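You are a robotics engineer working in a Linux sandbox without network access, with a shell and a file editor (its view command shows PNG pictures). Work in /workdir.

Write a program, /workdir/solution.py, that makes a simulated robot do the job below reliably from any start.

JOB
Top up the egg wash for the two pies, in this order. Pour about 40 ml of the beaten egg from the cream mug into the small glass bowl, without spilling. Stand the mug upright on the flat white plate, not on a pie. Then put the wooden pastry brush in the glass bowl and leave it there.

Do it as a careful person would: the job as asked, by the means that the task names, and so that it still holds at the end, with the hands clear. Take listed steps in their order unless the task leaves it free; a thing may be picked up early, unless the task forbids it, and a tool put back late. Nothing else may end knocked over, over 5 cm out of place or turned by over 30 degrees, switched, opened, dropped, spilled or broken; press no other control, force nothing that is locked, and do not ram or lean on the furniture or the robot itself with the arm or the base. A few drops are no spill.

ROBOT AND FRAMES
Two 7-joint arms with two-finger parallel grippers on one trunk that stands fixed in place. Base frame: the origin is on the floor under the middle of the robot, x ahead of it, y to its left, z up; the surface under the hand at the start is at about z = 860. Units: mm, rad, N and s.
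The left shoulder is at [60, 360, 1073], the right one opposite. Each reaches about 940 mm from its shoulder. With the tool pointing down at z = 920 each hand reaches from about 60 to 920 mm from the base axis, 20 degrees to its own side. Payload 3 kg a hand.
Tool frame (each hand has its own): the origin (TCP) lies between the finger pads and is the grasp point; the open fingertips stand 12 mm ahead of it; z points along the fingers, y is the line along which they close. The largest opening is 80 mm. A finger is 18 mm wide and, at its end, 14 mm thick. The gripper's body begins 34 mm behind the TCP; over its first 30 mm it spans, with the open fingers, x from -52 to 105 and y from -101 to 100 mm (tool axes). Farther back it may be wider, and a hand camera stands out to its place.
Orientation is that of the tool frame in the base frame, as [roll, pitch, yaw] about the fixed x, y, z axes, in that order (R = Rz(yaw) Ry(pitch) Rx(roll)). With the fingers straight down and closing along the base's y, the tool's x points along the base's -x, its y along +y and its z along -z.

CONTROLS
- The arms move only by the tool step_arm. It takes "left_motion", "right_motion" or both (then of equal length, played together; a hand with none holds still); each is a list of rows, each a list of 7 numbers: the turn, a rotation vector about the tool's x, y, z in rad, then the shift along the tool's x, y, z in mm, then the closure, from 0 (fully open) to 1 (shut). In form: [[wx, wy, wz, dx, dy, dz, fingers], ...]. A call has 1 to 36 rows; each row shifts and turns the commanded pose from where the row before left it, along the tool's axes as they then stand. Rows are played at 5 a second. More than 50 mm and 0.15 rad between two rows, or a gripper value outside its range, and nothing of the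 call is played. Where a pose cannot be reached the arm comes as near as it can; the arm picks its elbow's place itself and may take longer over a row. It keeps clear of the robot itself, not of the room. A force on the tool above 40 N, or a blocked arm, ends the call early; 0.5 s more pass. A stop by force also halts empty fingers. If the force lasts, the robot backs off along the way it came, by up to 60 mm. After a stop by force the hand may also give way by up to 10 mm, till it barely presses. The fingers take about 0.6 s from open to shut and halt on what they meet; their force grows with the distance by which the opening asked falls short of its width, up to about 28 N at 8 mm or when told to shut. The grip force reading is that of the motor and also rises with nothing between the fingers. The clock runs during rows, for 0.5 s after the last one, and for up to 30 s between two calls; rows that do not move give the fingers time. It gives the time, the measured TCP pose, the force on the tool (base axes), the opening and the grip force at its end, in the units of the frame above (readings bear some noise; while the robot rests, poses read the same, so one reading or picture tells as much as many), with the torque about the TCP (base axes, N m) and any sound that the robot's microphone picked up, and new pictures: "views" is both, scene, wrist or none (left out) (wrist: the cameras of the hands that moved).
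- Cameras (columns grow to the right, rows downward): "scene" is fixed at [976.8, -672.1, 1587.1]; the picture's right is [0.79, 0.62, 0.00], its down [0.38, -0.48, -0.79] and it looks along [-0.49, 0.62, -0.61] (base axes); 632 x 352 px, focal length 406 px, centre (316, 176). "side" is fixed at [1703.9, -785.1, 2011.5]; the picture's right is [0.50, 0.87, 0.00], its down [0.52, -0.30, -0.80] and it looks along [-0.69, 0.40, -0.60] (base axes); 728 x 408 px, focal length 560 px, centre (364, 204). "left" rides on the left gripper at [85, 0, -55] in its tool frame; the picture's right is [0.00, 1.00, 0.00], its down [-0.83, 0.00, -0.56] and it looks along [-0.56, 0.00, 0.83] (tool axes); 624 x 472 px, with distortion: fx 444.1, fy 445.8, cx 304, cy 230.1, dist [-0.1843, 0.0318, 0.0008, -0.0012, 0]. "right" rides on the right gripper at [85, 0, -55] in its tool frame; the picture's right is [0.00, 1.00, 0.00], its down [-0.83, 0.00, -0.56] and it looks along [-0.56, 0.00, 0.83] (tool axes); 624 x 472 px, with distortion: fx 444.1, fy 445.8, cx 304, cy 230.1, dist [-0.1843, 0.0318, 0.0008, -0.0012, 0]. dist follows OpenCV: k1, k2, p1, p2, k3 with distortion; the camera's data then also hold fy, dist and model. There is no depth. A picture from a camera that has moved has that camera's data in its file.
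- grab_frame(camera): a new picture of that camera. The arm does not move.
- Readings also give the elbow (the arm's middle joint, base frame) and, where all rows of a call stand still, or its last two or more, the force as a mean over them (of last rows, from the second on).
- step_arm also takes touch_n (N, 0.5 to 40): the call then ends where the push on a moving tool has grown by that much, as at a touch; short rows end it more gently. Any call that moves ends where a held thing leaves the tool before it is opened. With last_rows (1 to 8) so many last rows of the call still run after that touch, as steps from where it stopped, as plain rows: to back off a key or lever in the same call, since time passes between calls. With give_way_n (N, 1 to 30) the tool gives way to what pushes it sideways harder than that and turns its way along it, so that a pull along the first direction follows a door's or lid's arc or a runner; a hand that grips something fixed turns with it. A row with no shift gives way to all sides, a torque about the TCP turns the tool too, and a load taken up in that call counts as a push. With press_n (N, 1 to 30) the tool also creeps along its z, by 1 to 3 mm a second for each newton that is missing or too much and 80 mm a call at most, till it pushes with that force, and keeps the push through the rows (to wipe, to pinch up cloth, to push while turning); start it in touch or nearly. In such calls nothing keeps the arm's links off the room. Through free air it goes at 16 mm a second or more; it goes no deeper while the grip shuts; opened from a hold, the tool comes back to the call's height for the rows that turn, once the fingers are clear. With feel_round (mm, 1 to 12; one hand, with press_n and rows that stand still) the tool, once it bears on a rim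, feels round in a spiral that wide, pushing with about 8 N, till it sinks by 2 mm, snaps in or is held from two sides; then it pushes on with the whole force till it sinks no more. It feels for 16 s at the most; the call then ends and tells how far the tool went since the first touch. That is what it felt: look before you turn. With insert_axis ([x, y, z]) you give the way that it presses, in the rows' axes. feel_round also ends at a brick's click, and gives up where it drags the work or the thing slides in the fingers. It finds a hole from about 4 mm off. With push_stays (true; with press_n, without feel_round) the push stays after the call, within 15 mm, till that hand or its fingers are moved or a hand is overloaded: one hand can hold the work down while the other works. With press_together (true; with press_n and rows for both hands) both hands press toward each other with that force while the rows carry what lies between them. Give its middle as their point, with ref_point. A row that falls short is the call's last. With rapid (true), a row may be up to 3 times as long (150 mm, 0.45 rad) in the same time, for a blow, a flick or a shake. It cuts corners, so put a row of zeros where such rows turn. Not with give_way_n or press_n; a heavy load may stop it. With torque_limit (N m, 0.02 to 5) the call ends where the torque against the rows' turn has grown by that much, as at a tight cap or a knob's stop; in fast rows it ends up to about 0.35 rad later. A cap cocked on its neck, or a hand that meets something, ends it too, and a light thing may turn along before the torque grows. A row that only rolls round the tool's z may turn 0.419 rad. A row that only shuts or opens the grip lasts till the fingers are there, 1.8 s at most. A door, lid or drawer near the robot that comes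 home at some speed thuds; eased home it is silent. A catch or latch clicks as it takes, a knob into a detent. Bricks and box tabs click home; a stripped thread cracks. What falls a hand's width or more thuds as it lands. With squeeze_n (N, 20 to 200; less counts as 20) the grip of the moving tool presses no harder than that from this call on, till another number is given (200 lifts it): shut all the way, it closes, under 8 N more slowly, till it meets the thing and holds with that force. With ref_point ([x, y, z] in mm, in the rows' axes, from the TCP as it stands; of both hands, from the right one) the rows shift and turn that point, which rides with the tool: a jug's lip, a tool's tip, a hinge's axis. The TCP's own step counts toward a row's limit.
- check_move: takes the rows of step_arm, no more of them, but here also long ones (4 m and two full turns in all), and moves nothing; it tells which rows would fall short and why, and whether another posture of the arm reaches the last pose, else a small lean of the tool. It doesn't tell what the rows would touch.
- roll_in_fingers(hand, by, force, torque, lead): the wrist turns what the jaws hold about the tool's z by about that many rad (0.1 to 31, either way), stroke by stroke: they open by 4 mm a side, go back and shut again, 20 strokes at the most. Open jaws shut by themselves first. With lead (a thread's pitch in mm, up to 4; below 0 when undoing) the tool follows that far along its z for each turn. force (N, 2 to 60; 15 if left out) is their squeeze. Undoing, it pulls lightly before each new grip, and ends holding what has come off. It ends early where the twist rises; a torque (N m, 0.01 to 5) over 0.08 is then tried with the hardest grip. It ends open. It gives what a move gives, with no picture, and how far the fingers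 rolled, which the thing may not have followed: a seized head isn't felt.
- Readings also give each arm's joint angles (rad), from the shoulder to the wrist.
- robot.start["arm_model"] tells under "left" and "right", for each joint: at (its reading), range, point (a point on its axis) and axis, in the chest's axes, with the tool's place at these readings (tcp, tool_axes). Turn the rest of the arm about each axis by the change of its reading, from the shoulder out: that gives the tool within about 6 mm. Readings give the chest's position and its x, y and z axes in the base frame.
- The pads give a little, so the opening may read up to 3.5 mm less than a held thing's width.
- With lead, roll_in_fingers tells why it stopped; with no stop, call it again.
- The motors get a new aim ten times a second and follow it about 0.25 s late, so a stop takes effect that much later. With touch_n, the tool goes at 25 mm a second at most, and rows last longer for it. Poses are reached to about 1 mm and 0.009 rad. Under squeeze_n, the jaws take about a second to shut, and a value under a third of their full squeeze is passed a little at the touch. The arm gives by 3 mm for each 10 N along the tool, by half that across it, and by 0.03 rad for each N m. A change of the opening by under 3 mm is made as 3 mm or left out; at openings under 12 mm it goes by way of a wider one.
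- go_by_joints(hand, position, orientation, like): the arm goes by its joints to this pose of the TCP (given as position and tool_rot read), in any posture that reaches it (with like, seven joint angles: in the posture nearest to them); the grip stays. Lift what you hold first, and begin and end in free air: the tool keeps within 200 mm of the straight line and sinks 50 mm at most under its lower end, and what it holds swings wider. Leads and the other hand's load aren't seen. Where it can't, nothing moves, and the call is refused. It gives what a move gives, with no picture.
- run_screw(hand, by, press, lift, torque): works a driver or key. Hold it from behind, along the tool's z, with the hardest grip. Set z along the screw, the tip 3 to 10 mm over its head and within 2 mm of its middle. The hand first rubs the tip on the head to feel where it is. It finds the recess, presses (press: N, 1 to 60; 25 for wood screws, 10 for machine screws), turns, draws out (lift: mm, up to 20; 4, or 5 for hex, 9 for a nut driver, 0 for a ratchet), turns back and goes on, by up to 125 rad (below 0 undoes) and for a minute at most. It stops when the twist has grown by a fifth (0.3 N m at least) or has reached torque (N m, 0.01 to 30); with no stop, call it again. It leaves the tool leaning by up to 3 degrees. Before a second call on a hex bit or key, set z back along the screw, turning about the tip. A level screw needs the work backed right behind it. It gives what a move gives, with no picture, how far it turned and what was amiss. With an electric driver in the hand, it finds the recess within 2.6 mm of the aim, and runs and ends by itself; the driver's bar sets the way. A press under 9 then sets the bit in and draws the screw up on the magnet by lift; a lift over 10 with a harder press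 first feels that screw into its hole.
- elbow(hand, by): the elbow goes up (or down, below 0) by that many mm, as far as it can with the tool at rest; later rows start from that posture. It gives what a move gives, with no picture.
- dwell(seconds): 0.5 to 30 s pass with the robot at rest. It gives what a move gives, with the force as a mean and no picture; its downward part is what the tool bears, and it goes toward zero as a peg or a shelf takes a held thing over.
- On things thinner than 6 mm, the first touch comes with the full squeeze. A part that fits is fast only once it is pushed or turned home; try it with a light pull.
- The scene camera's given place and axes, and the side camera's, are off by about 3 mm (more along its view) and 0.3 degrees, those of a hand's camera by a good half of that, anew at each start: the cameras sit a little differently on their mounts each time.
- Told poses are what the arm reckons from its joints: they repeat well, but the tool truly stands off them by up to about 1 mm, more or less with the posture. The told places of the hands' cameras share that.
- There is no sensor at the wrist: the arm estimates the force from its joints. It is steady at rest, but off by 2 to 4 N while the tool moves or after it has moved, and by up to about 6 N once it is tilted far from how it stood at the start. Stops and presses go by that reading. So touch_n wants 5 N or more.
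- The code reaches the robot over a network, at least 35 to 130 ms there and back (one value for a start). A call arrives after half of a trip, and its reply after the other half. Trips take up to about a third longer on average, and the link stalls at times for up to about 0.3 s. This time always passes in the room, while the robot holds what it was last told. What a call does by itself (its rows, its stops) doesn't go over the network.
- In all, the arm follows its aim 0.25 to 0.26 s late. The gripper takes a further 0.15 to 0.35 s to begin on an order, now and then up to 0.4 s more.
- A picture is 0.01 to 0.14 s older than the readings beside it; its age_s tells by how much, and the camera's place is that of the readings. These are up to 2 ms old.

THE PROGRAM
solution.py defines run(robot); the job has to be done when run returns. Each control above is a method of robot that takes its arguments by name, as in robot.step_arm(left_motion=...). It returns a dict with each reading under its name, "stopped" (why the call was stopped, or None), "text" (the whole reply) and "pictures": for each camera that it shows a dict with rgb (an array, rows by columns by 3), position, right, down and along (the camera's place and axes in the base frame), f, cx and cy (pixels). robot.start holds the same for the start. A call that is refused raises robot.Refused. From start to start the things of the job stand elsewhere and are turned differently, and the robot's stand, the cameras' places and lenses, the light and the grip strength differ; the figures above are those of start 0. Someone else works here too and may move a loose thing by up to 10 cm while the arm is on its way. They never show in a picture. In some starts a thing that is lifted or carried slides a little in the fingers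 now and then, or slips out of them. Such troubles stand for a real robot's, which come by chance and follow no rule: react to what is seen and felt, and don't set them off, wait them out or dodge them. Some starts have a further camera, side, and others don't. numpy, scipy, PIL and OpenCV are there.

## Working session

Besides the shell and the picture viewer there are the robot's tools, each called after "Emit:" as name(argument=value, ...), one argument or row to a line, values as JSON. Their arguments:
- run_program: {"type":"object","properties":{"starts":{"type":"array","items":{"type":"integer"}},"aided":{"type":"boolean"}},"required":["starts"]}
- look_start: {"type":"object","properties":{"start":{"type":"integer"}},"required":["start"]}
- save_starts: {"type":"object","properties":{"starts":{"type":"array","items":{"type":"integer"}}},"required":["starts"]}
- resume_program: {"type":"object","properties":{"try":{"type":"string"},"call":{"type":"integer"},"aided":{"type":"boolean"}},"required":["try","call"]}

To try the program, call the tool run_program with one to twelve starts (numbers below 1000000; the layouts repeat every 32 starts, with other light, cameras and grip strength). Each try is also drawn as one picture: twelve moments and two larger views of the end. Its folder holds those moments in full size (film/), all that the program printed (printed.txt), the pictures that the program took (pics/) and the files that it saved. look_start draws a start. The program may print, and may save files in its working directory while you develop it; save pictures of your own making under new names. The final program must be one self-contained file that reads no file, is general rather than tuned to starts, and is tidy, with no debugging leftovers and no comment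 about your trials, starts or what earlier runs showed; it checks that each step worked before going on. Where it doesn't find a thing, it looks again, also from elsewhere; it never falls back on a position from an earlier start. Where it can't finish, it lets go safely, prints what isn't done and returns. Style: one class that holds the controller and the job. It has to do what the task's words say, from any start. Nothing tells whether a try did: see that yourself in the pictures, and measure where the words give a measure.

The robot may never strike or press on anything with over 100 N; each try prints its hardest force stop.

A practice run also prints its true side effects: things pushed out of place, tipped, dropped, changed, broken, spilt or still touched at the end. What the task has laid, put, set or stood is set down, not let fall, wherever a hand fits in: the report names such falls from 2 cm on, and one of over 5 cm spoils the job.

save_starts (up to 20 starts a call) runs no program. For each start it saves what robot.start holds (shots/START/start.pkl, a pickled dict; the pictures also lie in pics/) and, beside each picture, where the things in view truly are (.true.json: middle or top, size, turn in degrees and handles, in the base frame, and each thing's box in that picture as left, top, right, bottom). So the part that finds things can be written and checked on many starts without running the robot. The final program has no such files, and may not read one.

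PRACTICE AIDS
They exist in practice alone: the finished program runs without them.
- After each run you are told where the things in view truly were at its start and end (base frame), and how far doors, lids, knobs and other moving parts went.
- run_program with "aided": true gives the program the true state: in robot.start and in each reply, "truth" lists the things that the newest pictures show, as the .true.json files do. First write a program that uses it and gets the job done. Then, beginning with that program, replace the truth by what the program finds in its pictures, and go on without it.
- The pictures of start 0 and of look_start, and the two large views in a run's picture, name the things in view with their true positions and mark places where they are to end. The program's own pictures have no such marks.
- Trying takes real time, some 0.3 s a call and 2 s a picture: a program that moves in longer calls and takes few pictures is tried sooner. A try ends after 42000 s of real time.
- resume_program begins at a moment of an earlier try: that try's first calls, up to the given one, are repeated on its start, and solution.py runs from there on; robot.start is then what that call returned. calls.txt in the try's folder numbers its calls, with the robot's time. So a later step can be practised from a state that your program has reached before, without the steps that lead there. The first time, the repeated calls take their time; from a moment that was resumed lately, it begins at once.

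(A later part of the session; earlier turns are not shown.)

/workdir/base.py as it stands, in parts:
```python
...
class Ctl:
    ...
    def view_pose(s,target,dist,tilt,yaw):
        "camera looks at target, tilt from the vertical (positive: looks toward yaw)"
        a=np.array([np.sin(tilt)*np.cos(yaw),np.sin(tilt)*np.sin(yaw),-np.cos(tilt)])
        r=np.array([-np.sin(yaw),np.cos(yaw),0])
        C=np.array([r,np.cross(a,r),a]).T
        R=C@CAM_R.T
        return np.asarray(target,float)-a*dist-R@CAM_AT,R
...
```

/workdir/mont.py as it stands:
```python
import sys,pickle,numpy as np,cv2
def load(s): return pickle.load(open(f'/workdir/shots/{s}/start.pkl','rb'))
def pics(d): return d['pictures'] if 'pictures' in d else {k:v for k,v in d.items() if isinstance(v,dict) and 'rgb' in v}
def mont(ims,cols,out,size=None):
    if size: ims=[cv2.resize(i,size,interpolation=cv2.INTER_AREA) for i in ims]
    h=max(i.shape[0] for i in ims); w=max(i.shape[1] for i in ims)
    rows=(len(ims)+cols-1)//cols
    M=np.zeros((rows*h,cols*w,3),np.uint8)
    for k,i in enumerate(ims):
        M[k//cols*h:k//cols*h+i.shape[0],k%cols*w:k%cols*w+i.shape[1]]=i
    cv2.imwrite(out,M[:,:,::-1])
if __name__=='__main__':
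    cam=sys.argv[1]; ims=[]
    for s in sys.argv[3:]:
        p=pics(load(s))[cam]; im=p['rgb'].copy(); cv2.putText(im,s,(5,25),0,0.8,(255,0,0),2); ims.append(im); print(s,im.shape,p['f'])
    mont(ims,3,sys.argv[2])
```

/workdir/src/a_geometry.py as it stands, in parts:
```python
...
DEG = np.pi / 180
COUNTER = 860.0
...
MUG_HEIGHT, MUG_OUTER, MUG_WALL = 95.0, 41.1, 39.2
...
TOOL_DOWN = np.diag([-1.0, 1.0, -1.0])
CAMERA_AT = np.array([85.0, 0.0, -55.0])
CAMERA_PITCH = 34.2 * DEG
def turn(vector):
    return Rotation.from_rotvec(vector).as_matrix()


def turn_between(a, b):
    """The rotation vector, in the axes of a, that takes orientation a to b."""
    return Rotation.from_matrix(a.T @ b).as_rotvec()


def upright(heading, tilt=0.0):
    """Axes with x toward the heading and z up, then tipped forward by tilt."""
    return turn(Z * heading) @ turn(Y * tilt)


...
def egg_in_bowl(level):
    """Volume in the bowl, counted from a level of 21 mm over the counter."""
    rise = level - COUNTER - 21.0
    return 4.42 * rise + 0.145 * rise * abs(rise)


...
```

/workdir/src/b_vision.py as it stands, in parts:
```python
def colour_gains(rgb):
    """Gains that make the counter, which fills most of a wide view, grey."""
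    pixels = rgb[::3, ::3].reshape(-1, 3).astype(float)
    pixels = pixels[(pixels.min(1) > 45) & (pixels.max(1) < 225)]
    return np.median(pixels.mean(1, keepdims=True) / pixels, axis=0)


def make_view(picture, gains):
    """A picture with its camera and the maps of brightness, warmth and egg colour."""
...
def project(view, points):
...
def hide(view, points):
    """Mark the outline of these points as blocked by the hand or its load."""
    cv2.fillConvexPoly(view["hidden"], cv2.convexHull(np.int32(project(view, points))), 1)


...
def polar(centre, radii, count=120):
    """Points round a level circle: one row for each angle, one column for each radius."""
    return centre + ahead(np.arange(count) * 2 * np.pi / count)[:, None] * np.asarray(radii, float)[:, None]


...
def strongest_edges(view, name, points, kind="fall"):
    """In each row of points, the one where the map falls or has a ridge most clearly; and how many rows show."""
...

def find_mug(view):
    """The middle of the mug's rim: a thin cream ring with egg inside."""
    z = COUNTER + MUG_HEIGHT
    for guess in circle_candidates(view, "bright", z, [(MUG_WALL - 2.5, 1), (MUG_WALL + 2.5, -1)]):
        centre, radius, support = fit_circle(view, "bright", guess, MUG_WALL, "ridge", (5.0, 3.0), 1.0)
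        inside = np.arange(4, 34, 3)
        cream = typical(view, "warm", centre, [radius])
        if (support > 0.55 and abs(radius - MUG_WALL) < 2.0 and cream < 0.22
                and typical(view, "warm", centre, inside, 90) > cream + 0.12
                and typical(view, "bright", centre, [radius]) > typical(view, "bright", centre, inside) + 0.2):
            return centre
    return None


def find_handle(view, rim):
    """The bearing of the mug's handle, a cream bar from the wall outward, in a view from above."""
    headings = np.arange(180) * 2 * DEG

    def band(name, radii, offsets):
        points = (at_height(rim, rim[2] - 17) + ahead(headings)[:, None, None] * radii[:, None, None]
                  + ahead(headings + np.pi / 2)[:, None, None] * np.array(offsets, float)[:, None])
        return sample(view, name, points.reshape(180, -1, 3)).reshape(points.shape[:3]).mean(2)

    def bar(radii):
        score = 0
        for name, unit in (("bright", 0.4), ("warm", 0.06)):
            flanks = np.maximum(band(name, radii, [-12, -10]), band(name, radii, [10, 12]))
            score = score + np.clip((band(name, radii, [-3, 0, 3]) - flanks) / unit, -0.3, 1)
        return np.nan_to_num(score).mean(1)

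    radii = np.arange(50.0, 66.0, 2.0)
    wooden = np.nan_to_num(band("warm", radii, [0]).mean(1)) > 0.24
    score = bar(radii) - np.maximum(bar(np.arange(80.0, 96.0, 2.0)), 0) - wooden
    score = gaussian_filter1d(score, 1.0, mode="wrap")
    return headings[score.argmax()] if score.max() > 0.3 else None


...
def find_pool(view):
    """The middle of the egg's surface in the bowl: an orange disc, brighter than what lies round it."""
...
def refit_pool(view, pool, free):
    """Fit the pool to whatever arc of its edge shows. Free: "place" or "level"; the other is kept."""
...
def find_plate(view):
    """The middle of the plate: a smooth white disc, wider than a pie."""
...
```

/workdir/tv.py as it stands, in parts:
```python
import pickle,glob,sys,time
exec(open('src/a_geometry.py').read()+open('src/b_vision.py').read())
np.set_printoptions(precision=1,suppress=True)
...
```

View /workdir/v/a.png

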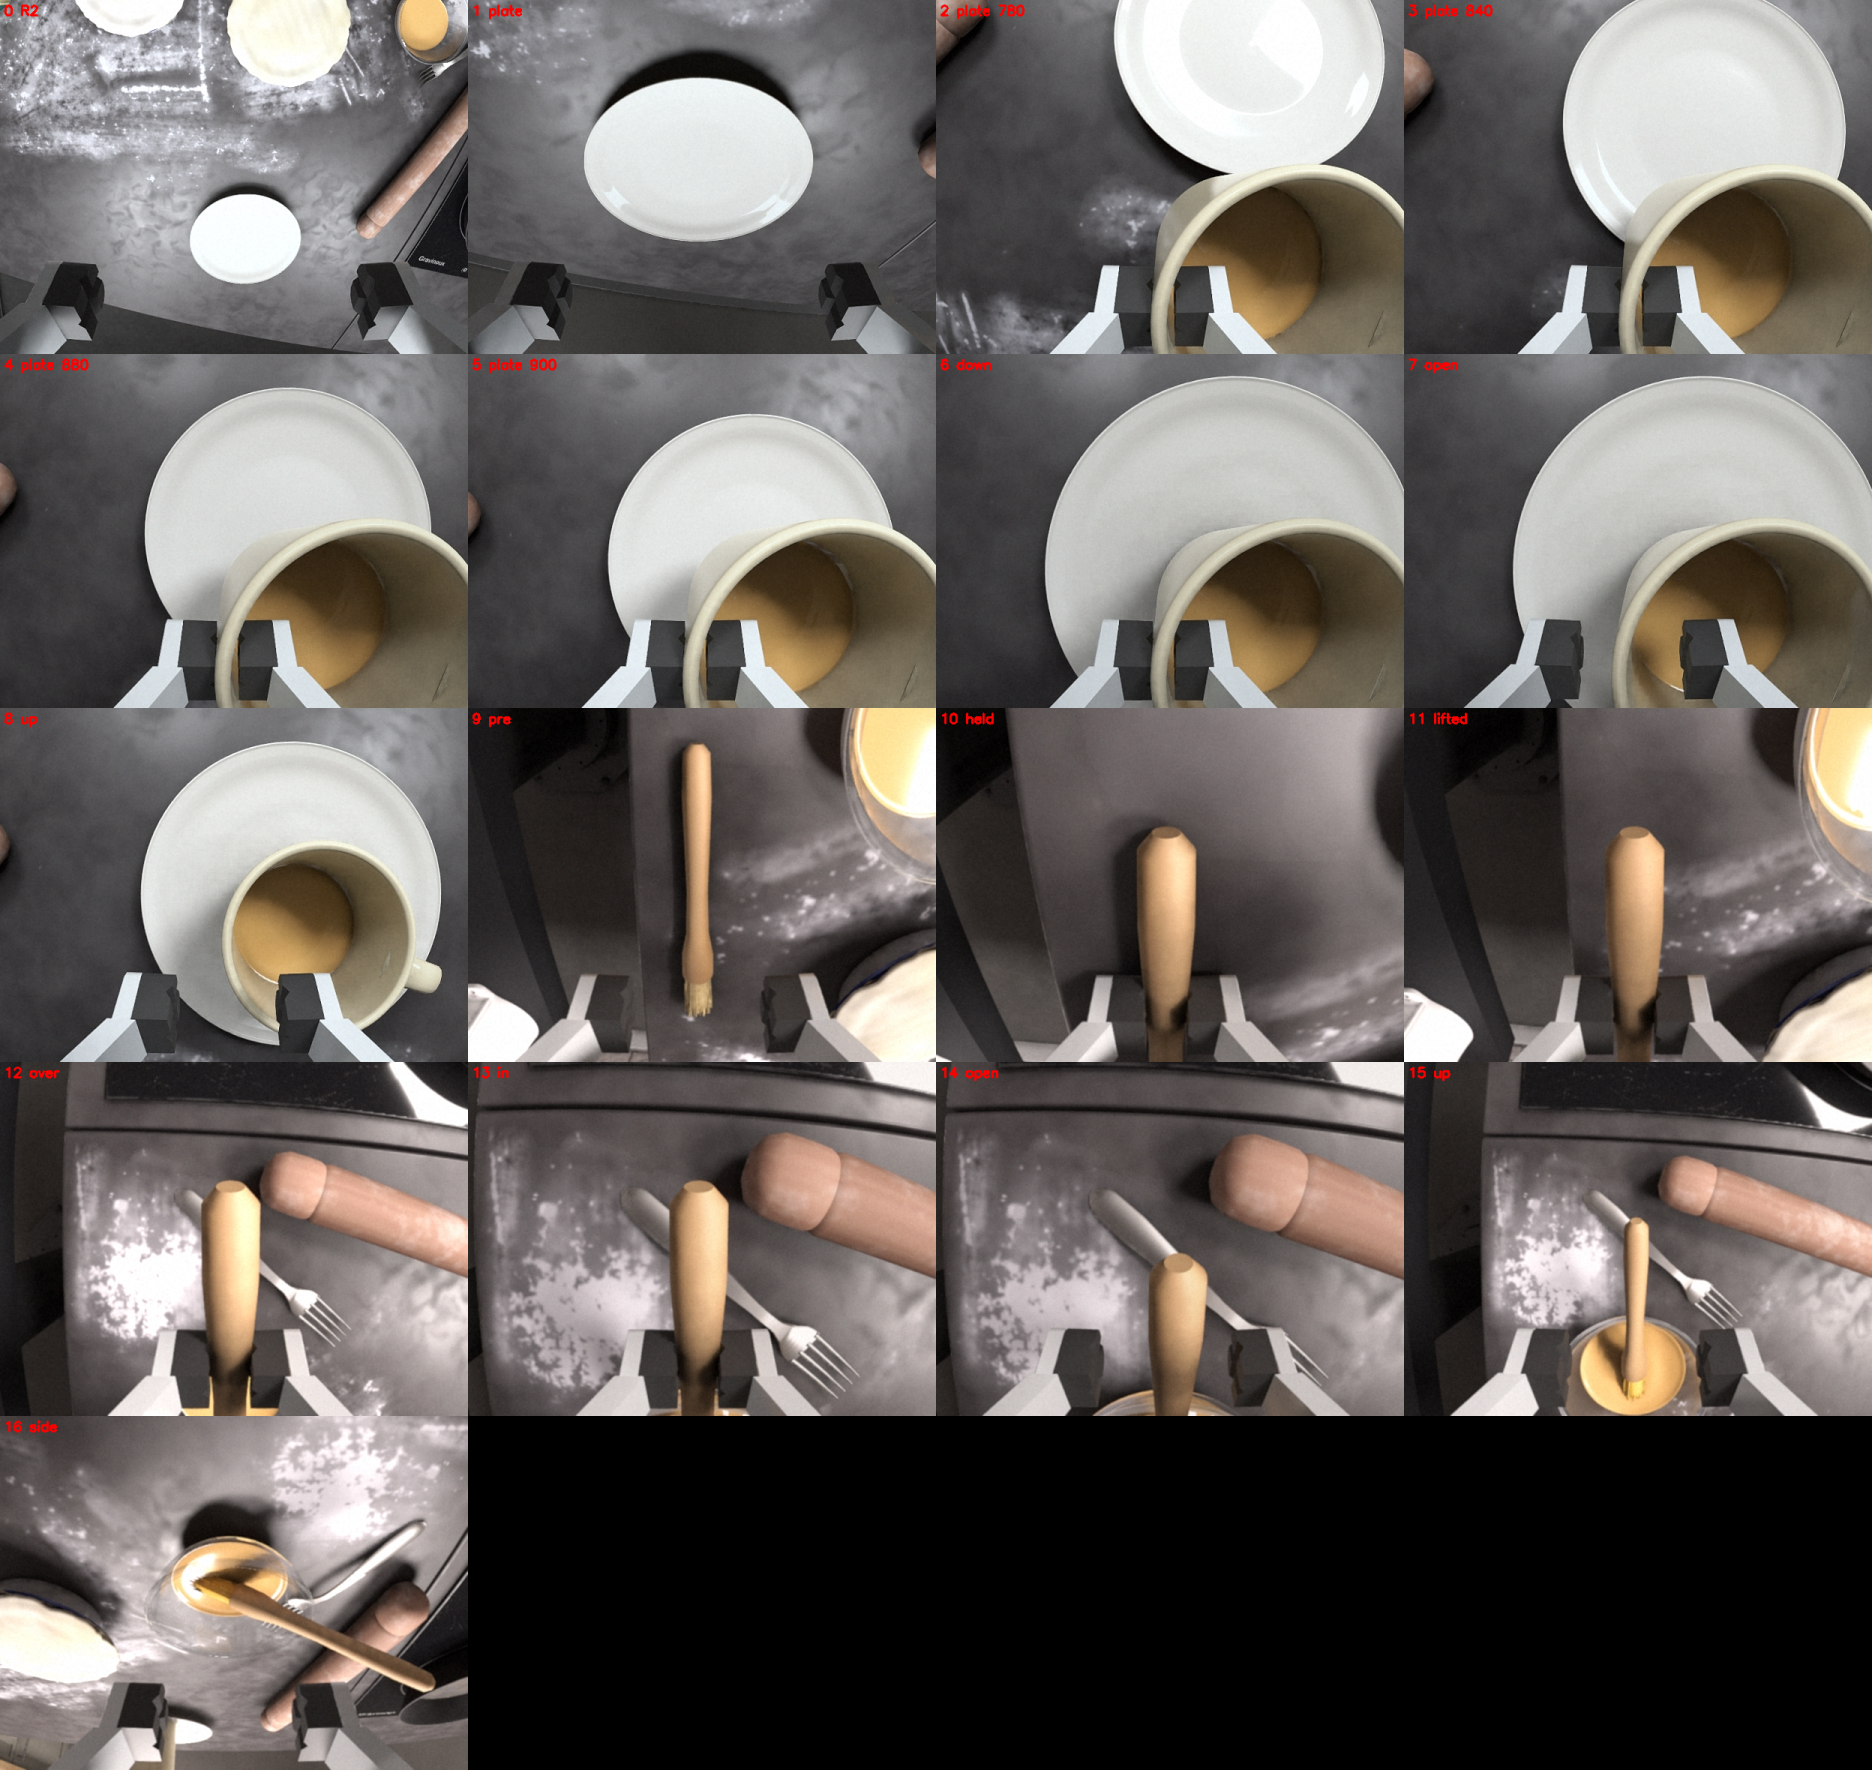

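```bash
cd /workdir; python - <<'E'
s=open('src/b_vision.py').read()
s=s.replace('''def find_mug(view):
    """The middle of the mug's rim: a thin cream ring with egg inside."""
    z = COUNTER + MUG_HEIGHT
''','''def find_mug(view, floor=COUNTER):
    """The middle of the mug's rim: a thin cream ring with egg inside."""
    z = floor + MUG_HEIGHT
''')
s=s.replace('''def find_handle(view, rim):''','''def refit_rim(view, rim, axes, pinch):
    """The rim's middle and the mug's axes, fitted to the arc that shows, as the mug may shift about the pinch."""
    def placed(shift):
        lean = turn(axes[:, :2] @ shift[3:])
        return pinch + axes @ shift[:3] + lean @ (rim - pinch), lean @ axes

    def crest(shift, span):
        middle, frame = placed(shift)
        points = middle + polar(np.zeros(3), MUG_WALL + np.arange(-span, span, 0.1)) @ frame.T
        return strongest_edges(view, "bright", points, "ridge")

    def misfit(shift, points):
        middle, frame = placed(shift)
        rays = points - view["eye"]
        hits = view["eye"] + rays * ((middle - view["eye"]) @ frame[:, 2] / (rays @ frame[:, 2]))[:, None]
        return np.append(np.linalg.norm(hits - middle, axis=1) - MUG_WALL, shift / [10, 3, 10, 0.1, 0.3])

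    shift = np.zeros(5)
    for span in (12.0, 6.0, 3.0):
        points, visible = crest(shift, span)
        if len(points) < 20:
            return None
        result = least_squares(misfit, shift, args=(points,), loss="cauchy", f_scale=0.4, x_scale=[1, 1, 1, 0.02, 0.02])
        shift = result.x
    return placed(shift) if np.sum(np.abs(result.fun[:-5]) < 0.6) > 0.7 * visible else None


def find_handle(view, rim):''')
open('src/b_vision.py','w').write(s)
E
cat > th.py <<'E'
import pickle,glob,sys,time
exec(open('src/a_geometry.py').read()+open('src/b_vision.py').read())
from mont import mont
np.set_printoptions(precision=1,suppress=True)
th=35*DEG; z=np.array([np.sin(th),0,-np.cos(th)]); G=np.array([np.cross(-Y,z),-Y,z]).T; g=np.array([0,38.5,-12])
def fingers(p,R,gap):
    for s in (-1,1):
        yield p+np.array([[x,s*(gap/2+y),zz] for x in (-11,11) for y,zz in ((-1,14),(17,14),(-1,-12),(19,-12))])@R.T
        yield p+np.array([[x,s*(gap/2+y),zz] for x in (-13,13) for y,zz in ((-1,-8),(19,-8),(0,-34),(50,-34))])@R.T
ims=[]
for run in ('008_start2','012_start18'):
  L=pickle.load(open('runs/%s/log.pkl'%run,'rb')); gains=colour_gains(L[0][2]['rgb']) if run[1]=='1' else colour_gains(L[3][2]['rgb'])
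  for i,(tag,cam,pic,truth,rd) in enumerate(L):
    if cam!='right' or not tag.startswith(('pre','pour','post','plate ','down')): continue
    v=make_view(pic,gains); p=np.array(rd['right_position']); R=Rotation.from_euler('xyz',rd['right_tool_rot']).as_matrix()
    for f in fingers(p,R,rd['right_finger_gap']): pass
    M=R@G.T; rim=p-M@g
    r=refit_rim(v,rim,M,p)
    out=tag.ljust(12)
    if r is None: out+='None'
    else:
        out+=str(M.T@(r[0]-rim))+str(turn_between(M,r[1])/DEG)
    t=[t for t in truth if t['name']=='mug']
    out+=' tilt %.1f'%(np.arccos(M[2,2])/DEG)+(' true %s'%t[0]['tilt'] if t else '')
    if r: rim,M=r
    for f in fingers(p,R,rd['right_finger_gap']): hide(v,f)
    hide(v,rim+np.vstack([polar(Z*zz,[rr],24)[:,0] for zz,rr in ((1,43),(-95,41))])@M.T)
    if tag.startswith(('pre15','post15')):
        pool=find_pool(v); out+=' pool %s %.1f'%(pool,egg_in_bowl(pool[2]))
    elif tag.startswith('pre '):
        base=refit_pool(v,pool,'place'); out+=' base %s'%base
    elif tag.startswith('pour'):
        now=refit_pool(v,base,'level'); out+=' now %s %s'%(now,None if now is None else round(egg_in_bowl(now[2]),1))
    else: out+=' plate %s'%find_plate(v)
    print(out)
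    if i in (6,8,2):
        im=pic['rgb'].copy(); im[v['hidden']>0,0]=255
        for u in project(v,rim+polar(Z*0,[MUG_WALL])[:,0]@M.T): cv2.circle(im,tuple(np.int32(u).tolist()),1,(0,0,255),-1)
        ims.append(im)
mont(ims,2,'v/a.png')
E
python th.py
```

```text
pre15 0     [ 1.6 -0.1  2.3][ 4.1 -0.6  0. ] tilt 14.6 true 14 pool [424.1 163.9 881.8] 3.4
pre 0       [ 2.9 -0.5  6.5][ 3.4  8.2 -0. ] tilt 62.2 true 62 base [426.1 165.  881.8]
pour 0 0.5  None tilt 69.1 true 69 now [426.1 165.  885.2] 20.9
pour 0 1    [ 2.5 -0.1  4.2][5.2 3.3 0. ] tilt 69.1 true 69 now [426.1 165.  885.7] 23.8
pour 0 2    [ 2.5 -0.1  4.6][ 5.3  3.6 -0. ] tilt 69.1 true 69 now [426.1 165.  882.5] 6.8
pour 0 4    [ 2.3 -0.1  4.3][4.6 3.5 0. ] tilt 69.1 true 69 now [426.1 165.  882.9] 9.2
post15 0    [1.6 0.1 1.7][ 4.1 -1.7  0. ] tilt 15.1 true 15 pool [424.6 163.8 885.5] 22.6
pre15 1     [1.6 0.2 2.6][ 4.  -1.2  0. ] tilt 14.7 true 15 pool [424.3 164.3 886. ] 26.0
pre 1       [ 2.2 -0.1  4.3][2.7 4.9 0. ] tilt 65.9 true 66 base [427.2 165.5 886. ]
pour 1 0.5  [ 1.9 -0.1  5.1][ 5.9  2.1 -0. ] tilt 73.0 true 73 now [427.2 165.5 888.4] 40.5
pour 1 1    None tilt 73.0 true 73 now [427.2 165.5 888.8] 43.6
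pour 1 2    [2.  0.1 4.3][ 6.4  0.5 -0. ] tilt 73.0 true 73 now [427.2 165.5 889.1] 45.6
pour 1 4    [ 1.8 -0.1  4.9][ 4.9  2.1 -0. ] tilt 73.0 true 73 now [427.2 165.5 889.5] 47.8
post15 1    [1.1 0.4 2.4][ 3.4 -1.5 -0. ] tilt 15.3 true 15 pool [424.2 164.4 888.9] 43.8
pre15 2     [1.8 0.3 1.3][ 3.3 -2.2  0. ] tilt 15.0 true 15 pool [424.4 164.2 888.8] 43.4
pre 2       [ 2.1 -0.1  3.7][ 3.8  2.7 -0. ] tilt 69.8 true 70 base [427.8 165.4 888.8]
pour 2 0.5  [ 6.  -0.2 11.3][ -0.9 -17.4   0. ] tilt 79.2 true 79 now None None
pour 2 1    [ 6.  -0.2 11. ][ -0.9 -17.9  -0. ] tilt 79.2 true 79 now None None
pour 2 2    [ 6.  -0.1 11.1][ -0.9 -16.8  -0. ] tilt 79.2 true 79 now [427.8 165.4 892.8] 72.3
pour 2 4    [ 6.  -0.2 10.7][ -0.7 -17.2  -0. ] tilt 79.2 true 79 now [427.8 165.4 949.5] 983.8
post15 2    [1.6 0.4 1.3][ 3.1 -2.6  0. ] tilt 15.1 true 15 pool [424.4 164.5 892.3] 68.8
pre15 3     [2.1 0.2 1.3][ 3.7 -1.7 -0. ] tilt 15.0 true 16 pool [424.2 164.  892.5] 70.2
pre 3       [2.7 0.  4.4][5.6 3.1 0. ] tilt 75.8 true 77 base [429.4 166.1 892.5]
pour 3 0.5  None tilt 100.2 true 101 now None None
pour 3 1    None tilt 100.2 true 101 now None None
pour 3 2    None tilt 100.2 true 101 now None None
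pour 3 4    [-1.2 35.  74.4][-81.3   2.5   0. ] tilt 100.2 true 101 now None None
post15 3    [2.4 0.5 1.4][ 4.1 -1.8 -0. ] tilt 15.3 true 16 pool [424.1 164.5 896.5] 103.3
plate 780   [ 1.5  1.8 -1.1][ 3.1 -4.  -0. ] tilt 0.2 true 2 plate [912.2 -10.9 880. ]
plate 840   [ 1.3  1.6 -0.1][ 2.9 -3.8 -0. ] tilt 0.3 true 1 plate [910.8 -11.6 880. ]
plate 880   [ 1.3  1.1 -0. ][ 2.9 -2.5  0. ] tilt 0.0 true 2 plate [909.9 -12.2 880. ]
plate 900   [ 1.6  1.3 -0.5][ 3.1 -2.9 -0. ] tilt 0.0 true 2 plate [909.4 -12.2 880. ]
down        [ 1.1  1.4 -0.1][ 2.8 -3.1  0. ] tilt 0.2 true 1 plate [909.5 -12.7 880. ]
```

View /workdir/v/a.png

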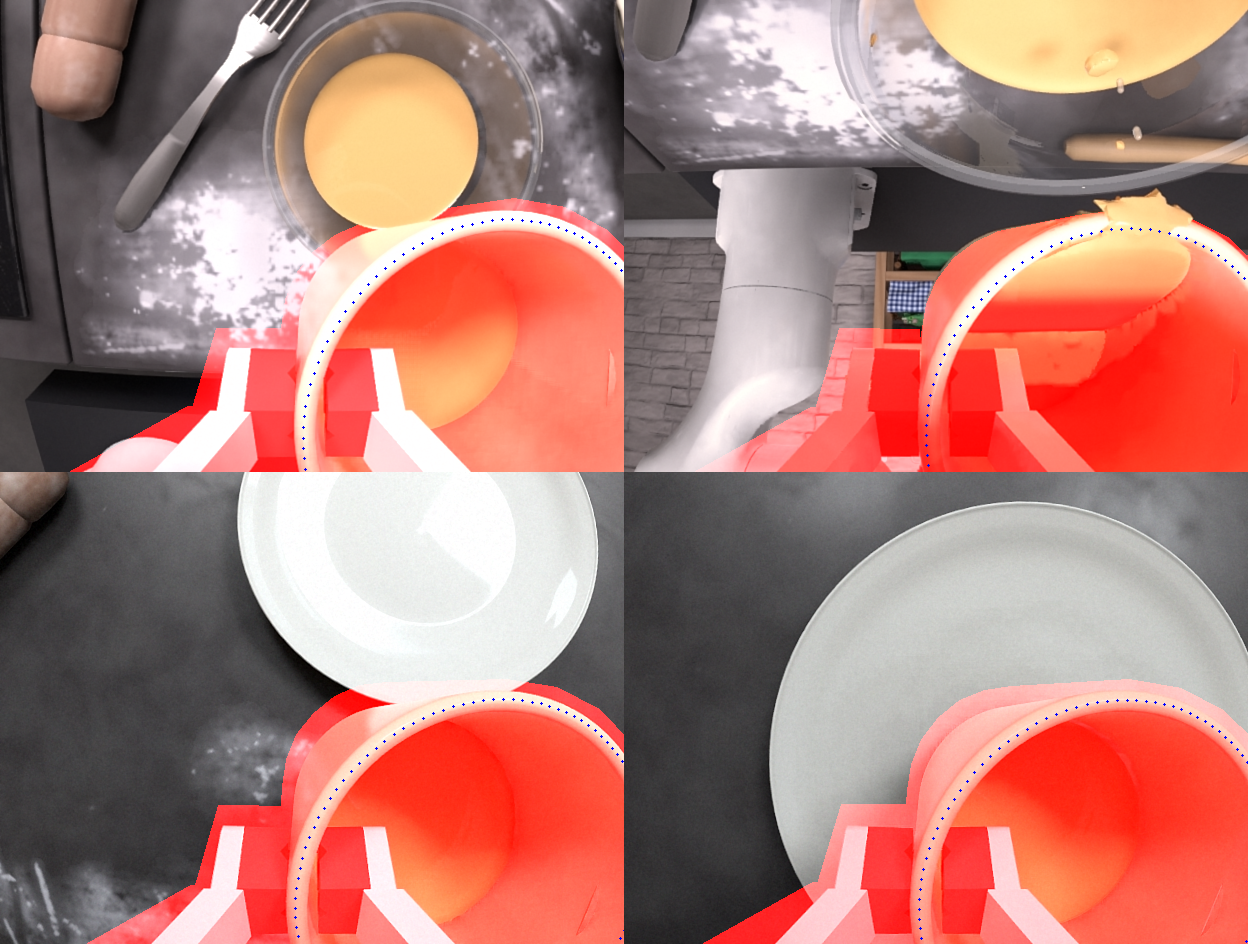

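```bash
cd /workdir; cat > src/c_job.py <<'E'
def between(start, end, step, swing):
    """Evenly spaced poses along the straight way from one pose to another."""
    (p, a), (q, b) = start, end
    rotation = turn_between(a, b)
    count = int(max(1, np.ceil(np.linalg.norm(q - p) / step), np.ceil(np.linalg.norm(rotation) / swing)))
    return [(p + (q - p) * k / count, a @ turn(rotation * k / count)) for k in range(1, count + 1)]


def camera_pose(target, distance, lean=0.0, heading=0.0):
    """The tool pose whose camera looks at the target, leaning from straight down toward the heading."""
    axes = upright(heading, -lean - CAMERA_PITCH).dot(TOOL_DOWN) if False else upright(heading, CAMERA_PITCH - lean) @ TOOL_DOWN
    return np.asarray(target, float) + upright(heading, -lean) @ Z * distance - axes @ CAMERA_AT, axes
E
python - <<'E'
exec(open('/workdir/src/a_geometry.py').read()+open('/workdir/src/c_job.py').read())
exec(open('/workdir/base.py').read())
print(camera_pose([1,2,3],300,0.4,0.3)); print(Ctl.view_pose(None,[1,2,3],300,0.4,0.3))
th=np.radians(35); z=np.array([np.sin(th),0,-np.cos(th)]); y=np.array([0,-1.,0]); G=np.array([np.cross(y,z),y,z]).T
print(G, upright(np.pi,th)@TOOL_DOWN)
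E
grep -n "check_move" -A3 runs/012_start18/calls.txt | head; cut -c1-700 runs/012_start18/printed.txt | head -12
```

```text
(array([-41.25237189, -11.07019026, 208.75226846]), array([[-0.93687674, -0.29552021, -0.18689508],
       [-0.28980994,  0.95533649, -0.05781342],
       [ 0.19563273,  0.        , -0.98067723]]))
(array([-41.34452514, -11.0986966 , 208.65316509]), array([[-0.93662057, -0.29552021, -0.18817469],
       [-0.28973069,  0.95533649, -0.05820925],
       [ 0.19697216,  0.        , -0.98040908]]))
[[ 0.81915204  0.          0.57357644]
 [ 0.         -1.          0.        ]
 [ 0.57357644  0.         -0.81915204]] [[ 8.19152044e-01 -1.22464680e-16  5.73576436e-01]
 [-1.00317193e-16 -1.00000000e+00 -7.02428547e-17]
 [ 5.73576436e-01  0.00000000e+00 -8.19152044e-01]]
12:12 24.6 s check_move
13:13 24.7 s check_move
14:14 24.8 s check_move
15:15 24.8 s check_move
16:16 24.9 s check_move
17:17 24.9 s check_move
18-18 27.3 s step_arm
19-19 27.3 s grab_frame
20-20 28.7 s step_arm
move right [ 794.5  -48.7 1042.2] err [ 0.  -0.1  3. ] 0.0041 q [0.283, 0.771, 0.204, 1.056, -0.188, 1.129, 0.182] F [0.7, 1.0, 0.7] t 7.5
move right [ 423.9 -225.2 1051.7] err [ 0.6 -1.2 -2.7] 0.0094 q [0.113, -0.079, 0.218, 2.182, 0.037, 1.627, 0.021] F [0.6, 2.3, 1.5] t 10.5
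-20 {'stopped': None, 'text': 'right hand would fall short: row 7, 8, 9, 10, 11, 12 (row 7: the arm is stretched; short by 11.0 mm and 0.0 rad; no clear posture reaches the last pose from here)', 'right hand would fall short': 'row 7, 8, 9, 10, 11, 12 (row 7: the arm is stretched; short by 11.0 mm and 0.0 rad; no clear posture reaches the last pose from here)', 'pictures': {}}
-10 {'stopped': None, 'text': 'right hand would fall short: row 8, 9, 10, 11, 12 (row 8: the arm is stretched; short by 9.0 mm and 0.0 rad; no clear posture reaches the last pose from here)', 'right hand would fall short': 'row 8, 9, 10, 11, 12 (row 8: the arm is stretched; short by 9.0 mm and 0.0 rad; no clear posture reaches the last pose from here)', 'pictures': {}}
0 {'stopped': None, 'text': 'right hand would fall short: row 9, 10, 11, 12 (row 9: the arm is stretched; short by 10.0 mm and 0.0 rad; no clear posture reaches the last pose from here)', 'right hand would fall short': 'row 9, 10, 11, 12 (row 9: the arm is stretched; short by 10.0 mm and 0.0 rad; no clear posture reaches the last pose from here)', 'pictures': {}}
10 {'stopped': None, 'text': 'right hand would fall short: row 9, 10, 11, 12 (row 9: the arm is stretched; short by 4.0 mm and 0.0 rad; no clear posture reaches the last pose from here)', 'right hand would fall short': 'row 9, 10, 11, 12 (row 9: the arm is stretched; short by 4.0 mm and 0.0 rad; no clear posture reaches the last pose from here)', 'pictures': {}}
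20 {'stopped': None, 'text': 'right hand would fall short: row 10, 11, 12 (row 10: the arm is stretched; short by 11.0 mm and 0.0 rad; no clear posture reaches the last pose from here)', 'right hand would fall short': 'row 10, 11, 12 (row 10: the arm is stretched; short by 11.0 mm and 0.0 rad; no clear posture reaches the last pose from here)', 'pictures': {}}
30 {'stopped': None, 'text': 'right hand would fall short: row 10, 11, 12 (row 10: joint 7 at its end (1 is at the shoulder); short by 12.0 mm and 0.0 rad; no clear posture reaches the last pose from here)', 'right hand would fall short': 'row 10, 11, 12 (row 10: joint 7 at its end (1 is at the shoulder); short by 12.0 mm and 0.0 rad; no clear posture reaches the last pose from here)', 'pictures': {}}
[-0.058, 0.609, 0.545, 1.693, -0.44, 0.339, -3.042] [-0.6, 0.3, -3.8]
[0.035, 0.806, 0.522, 1.361, -0.457, 0.475, -3.089] [0.5, -0.9, -3.7]
[0.112, 0.965, 0.511, 1.068, -0.45, 0.599, -3.135] [0.1, -0.3, -2.8]
[0.173, 1.079, 0.51, 0.848, -0.44, 0.691, -3.178] [-0.1, 0.1, -2.7]
```

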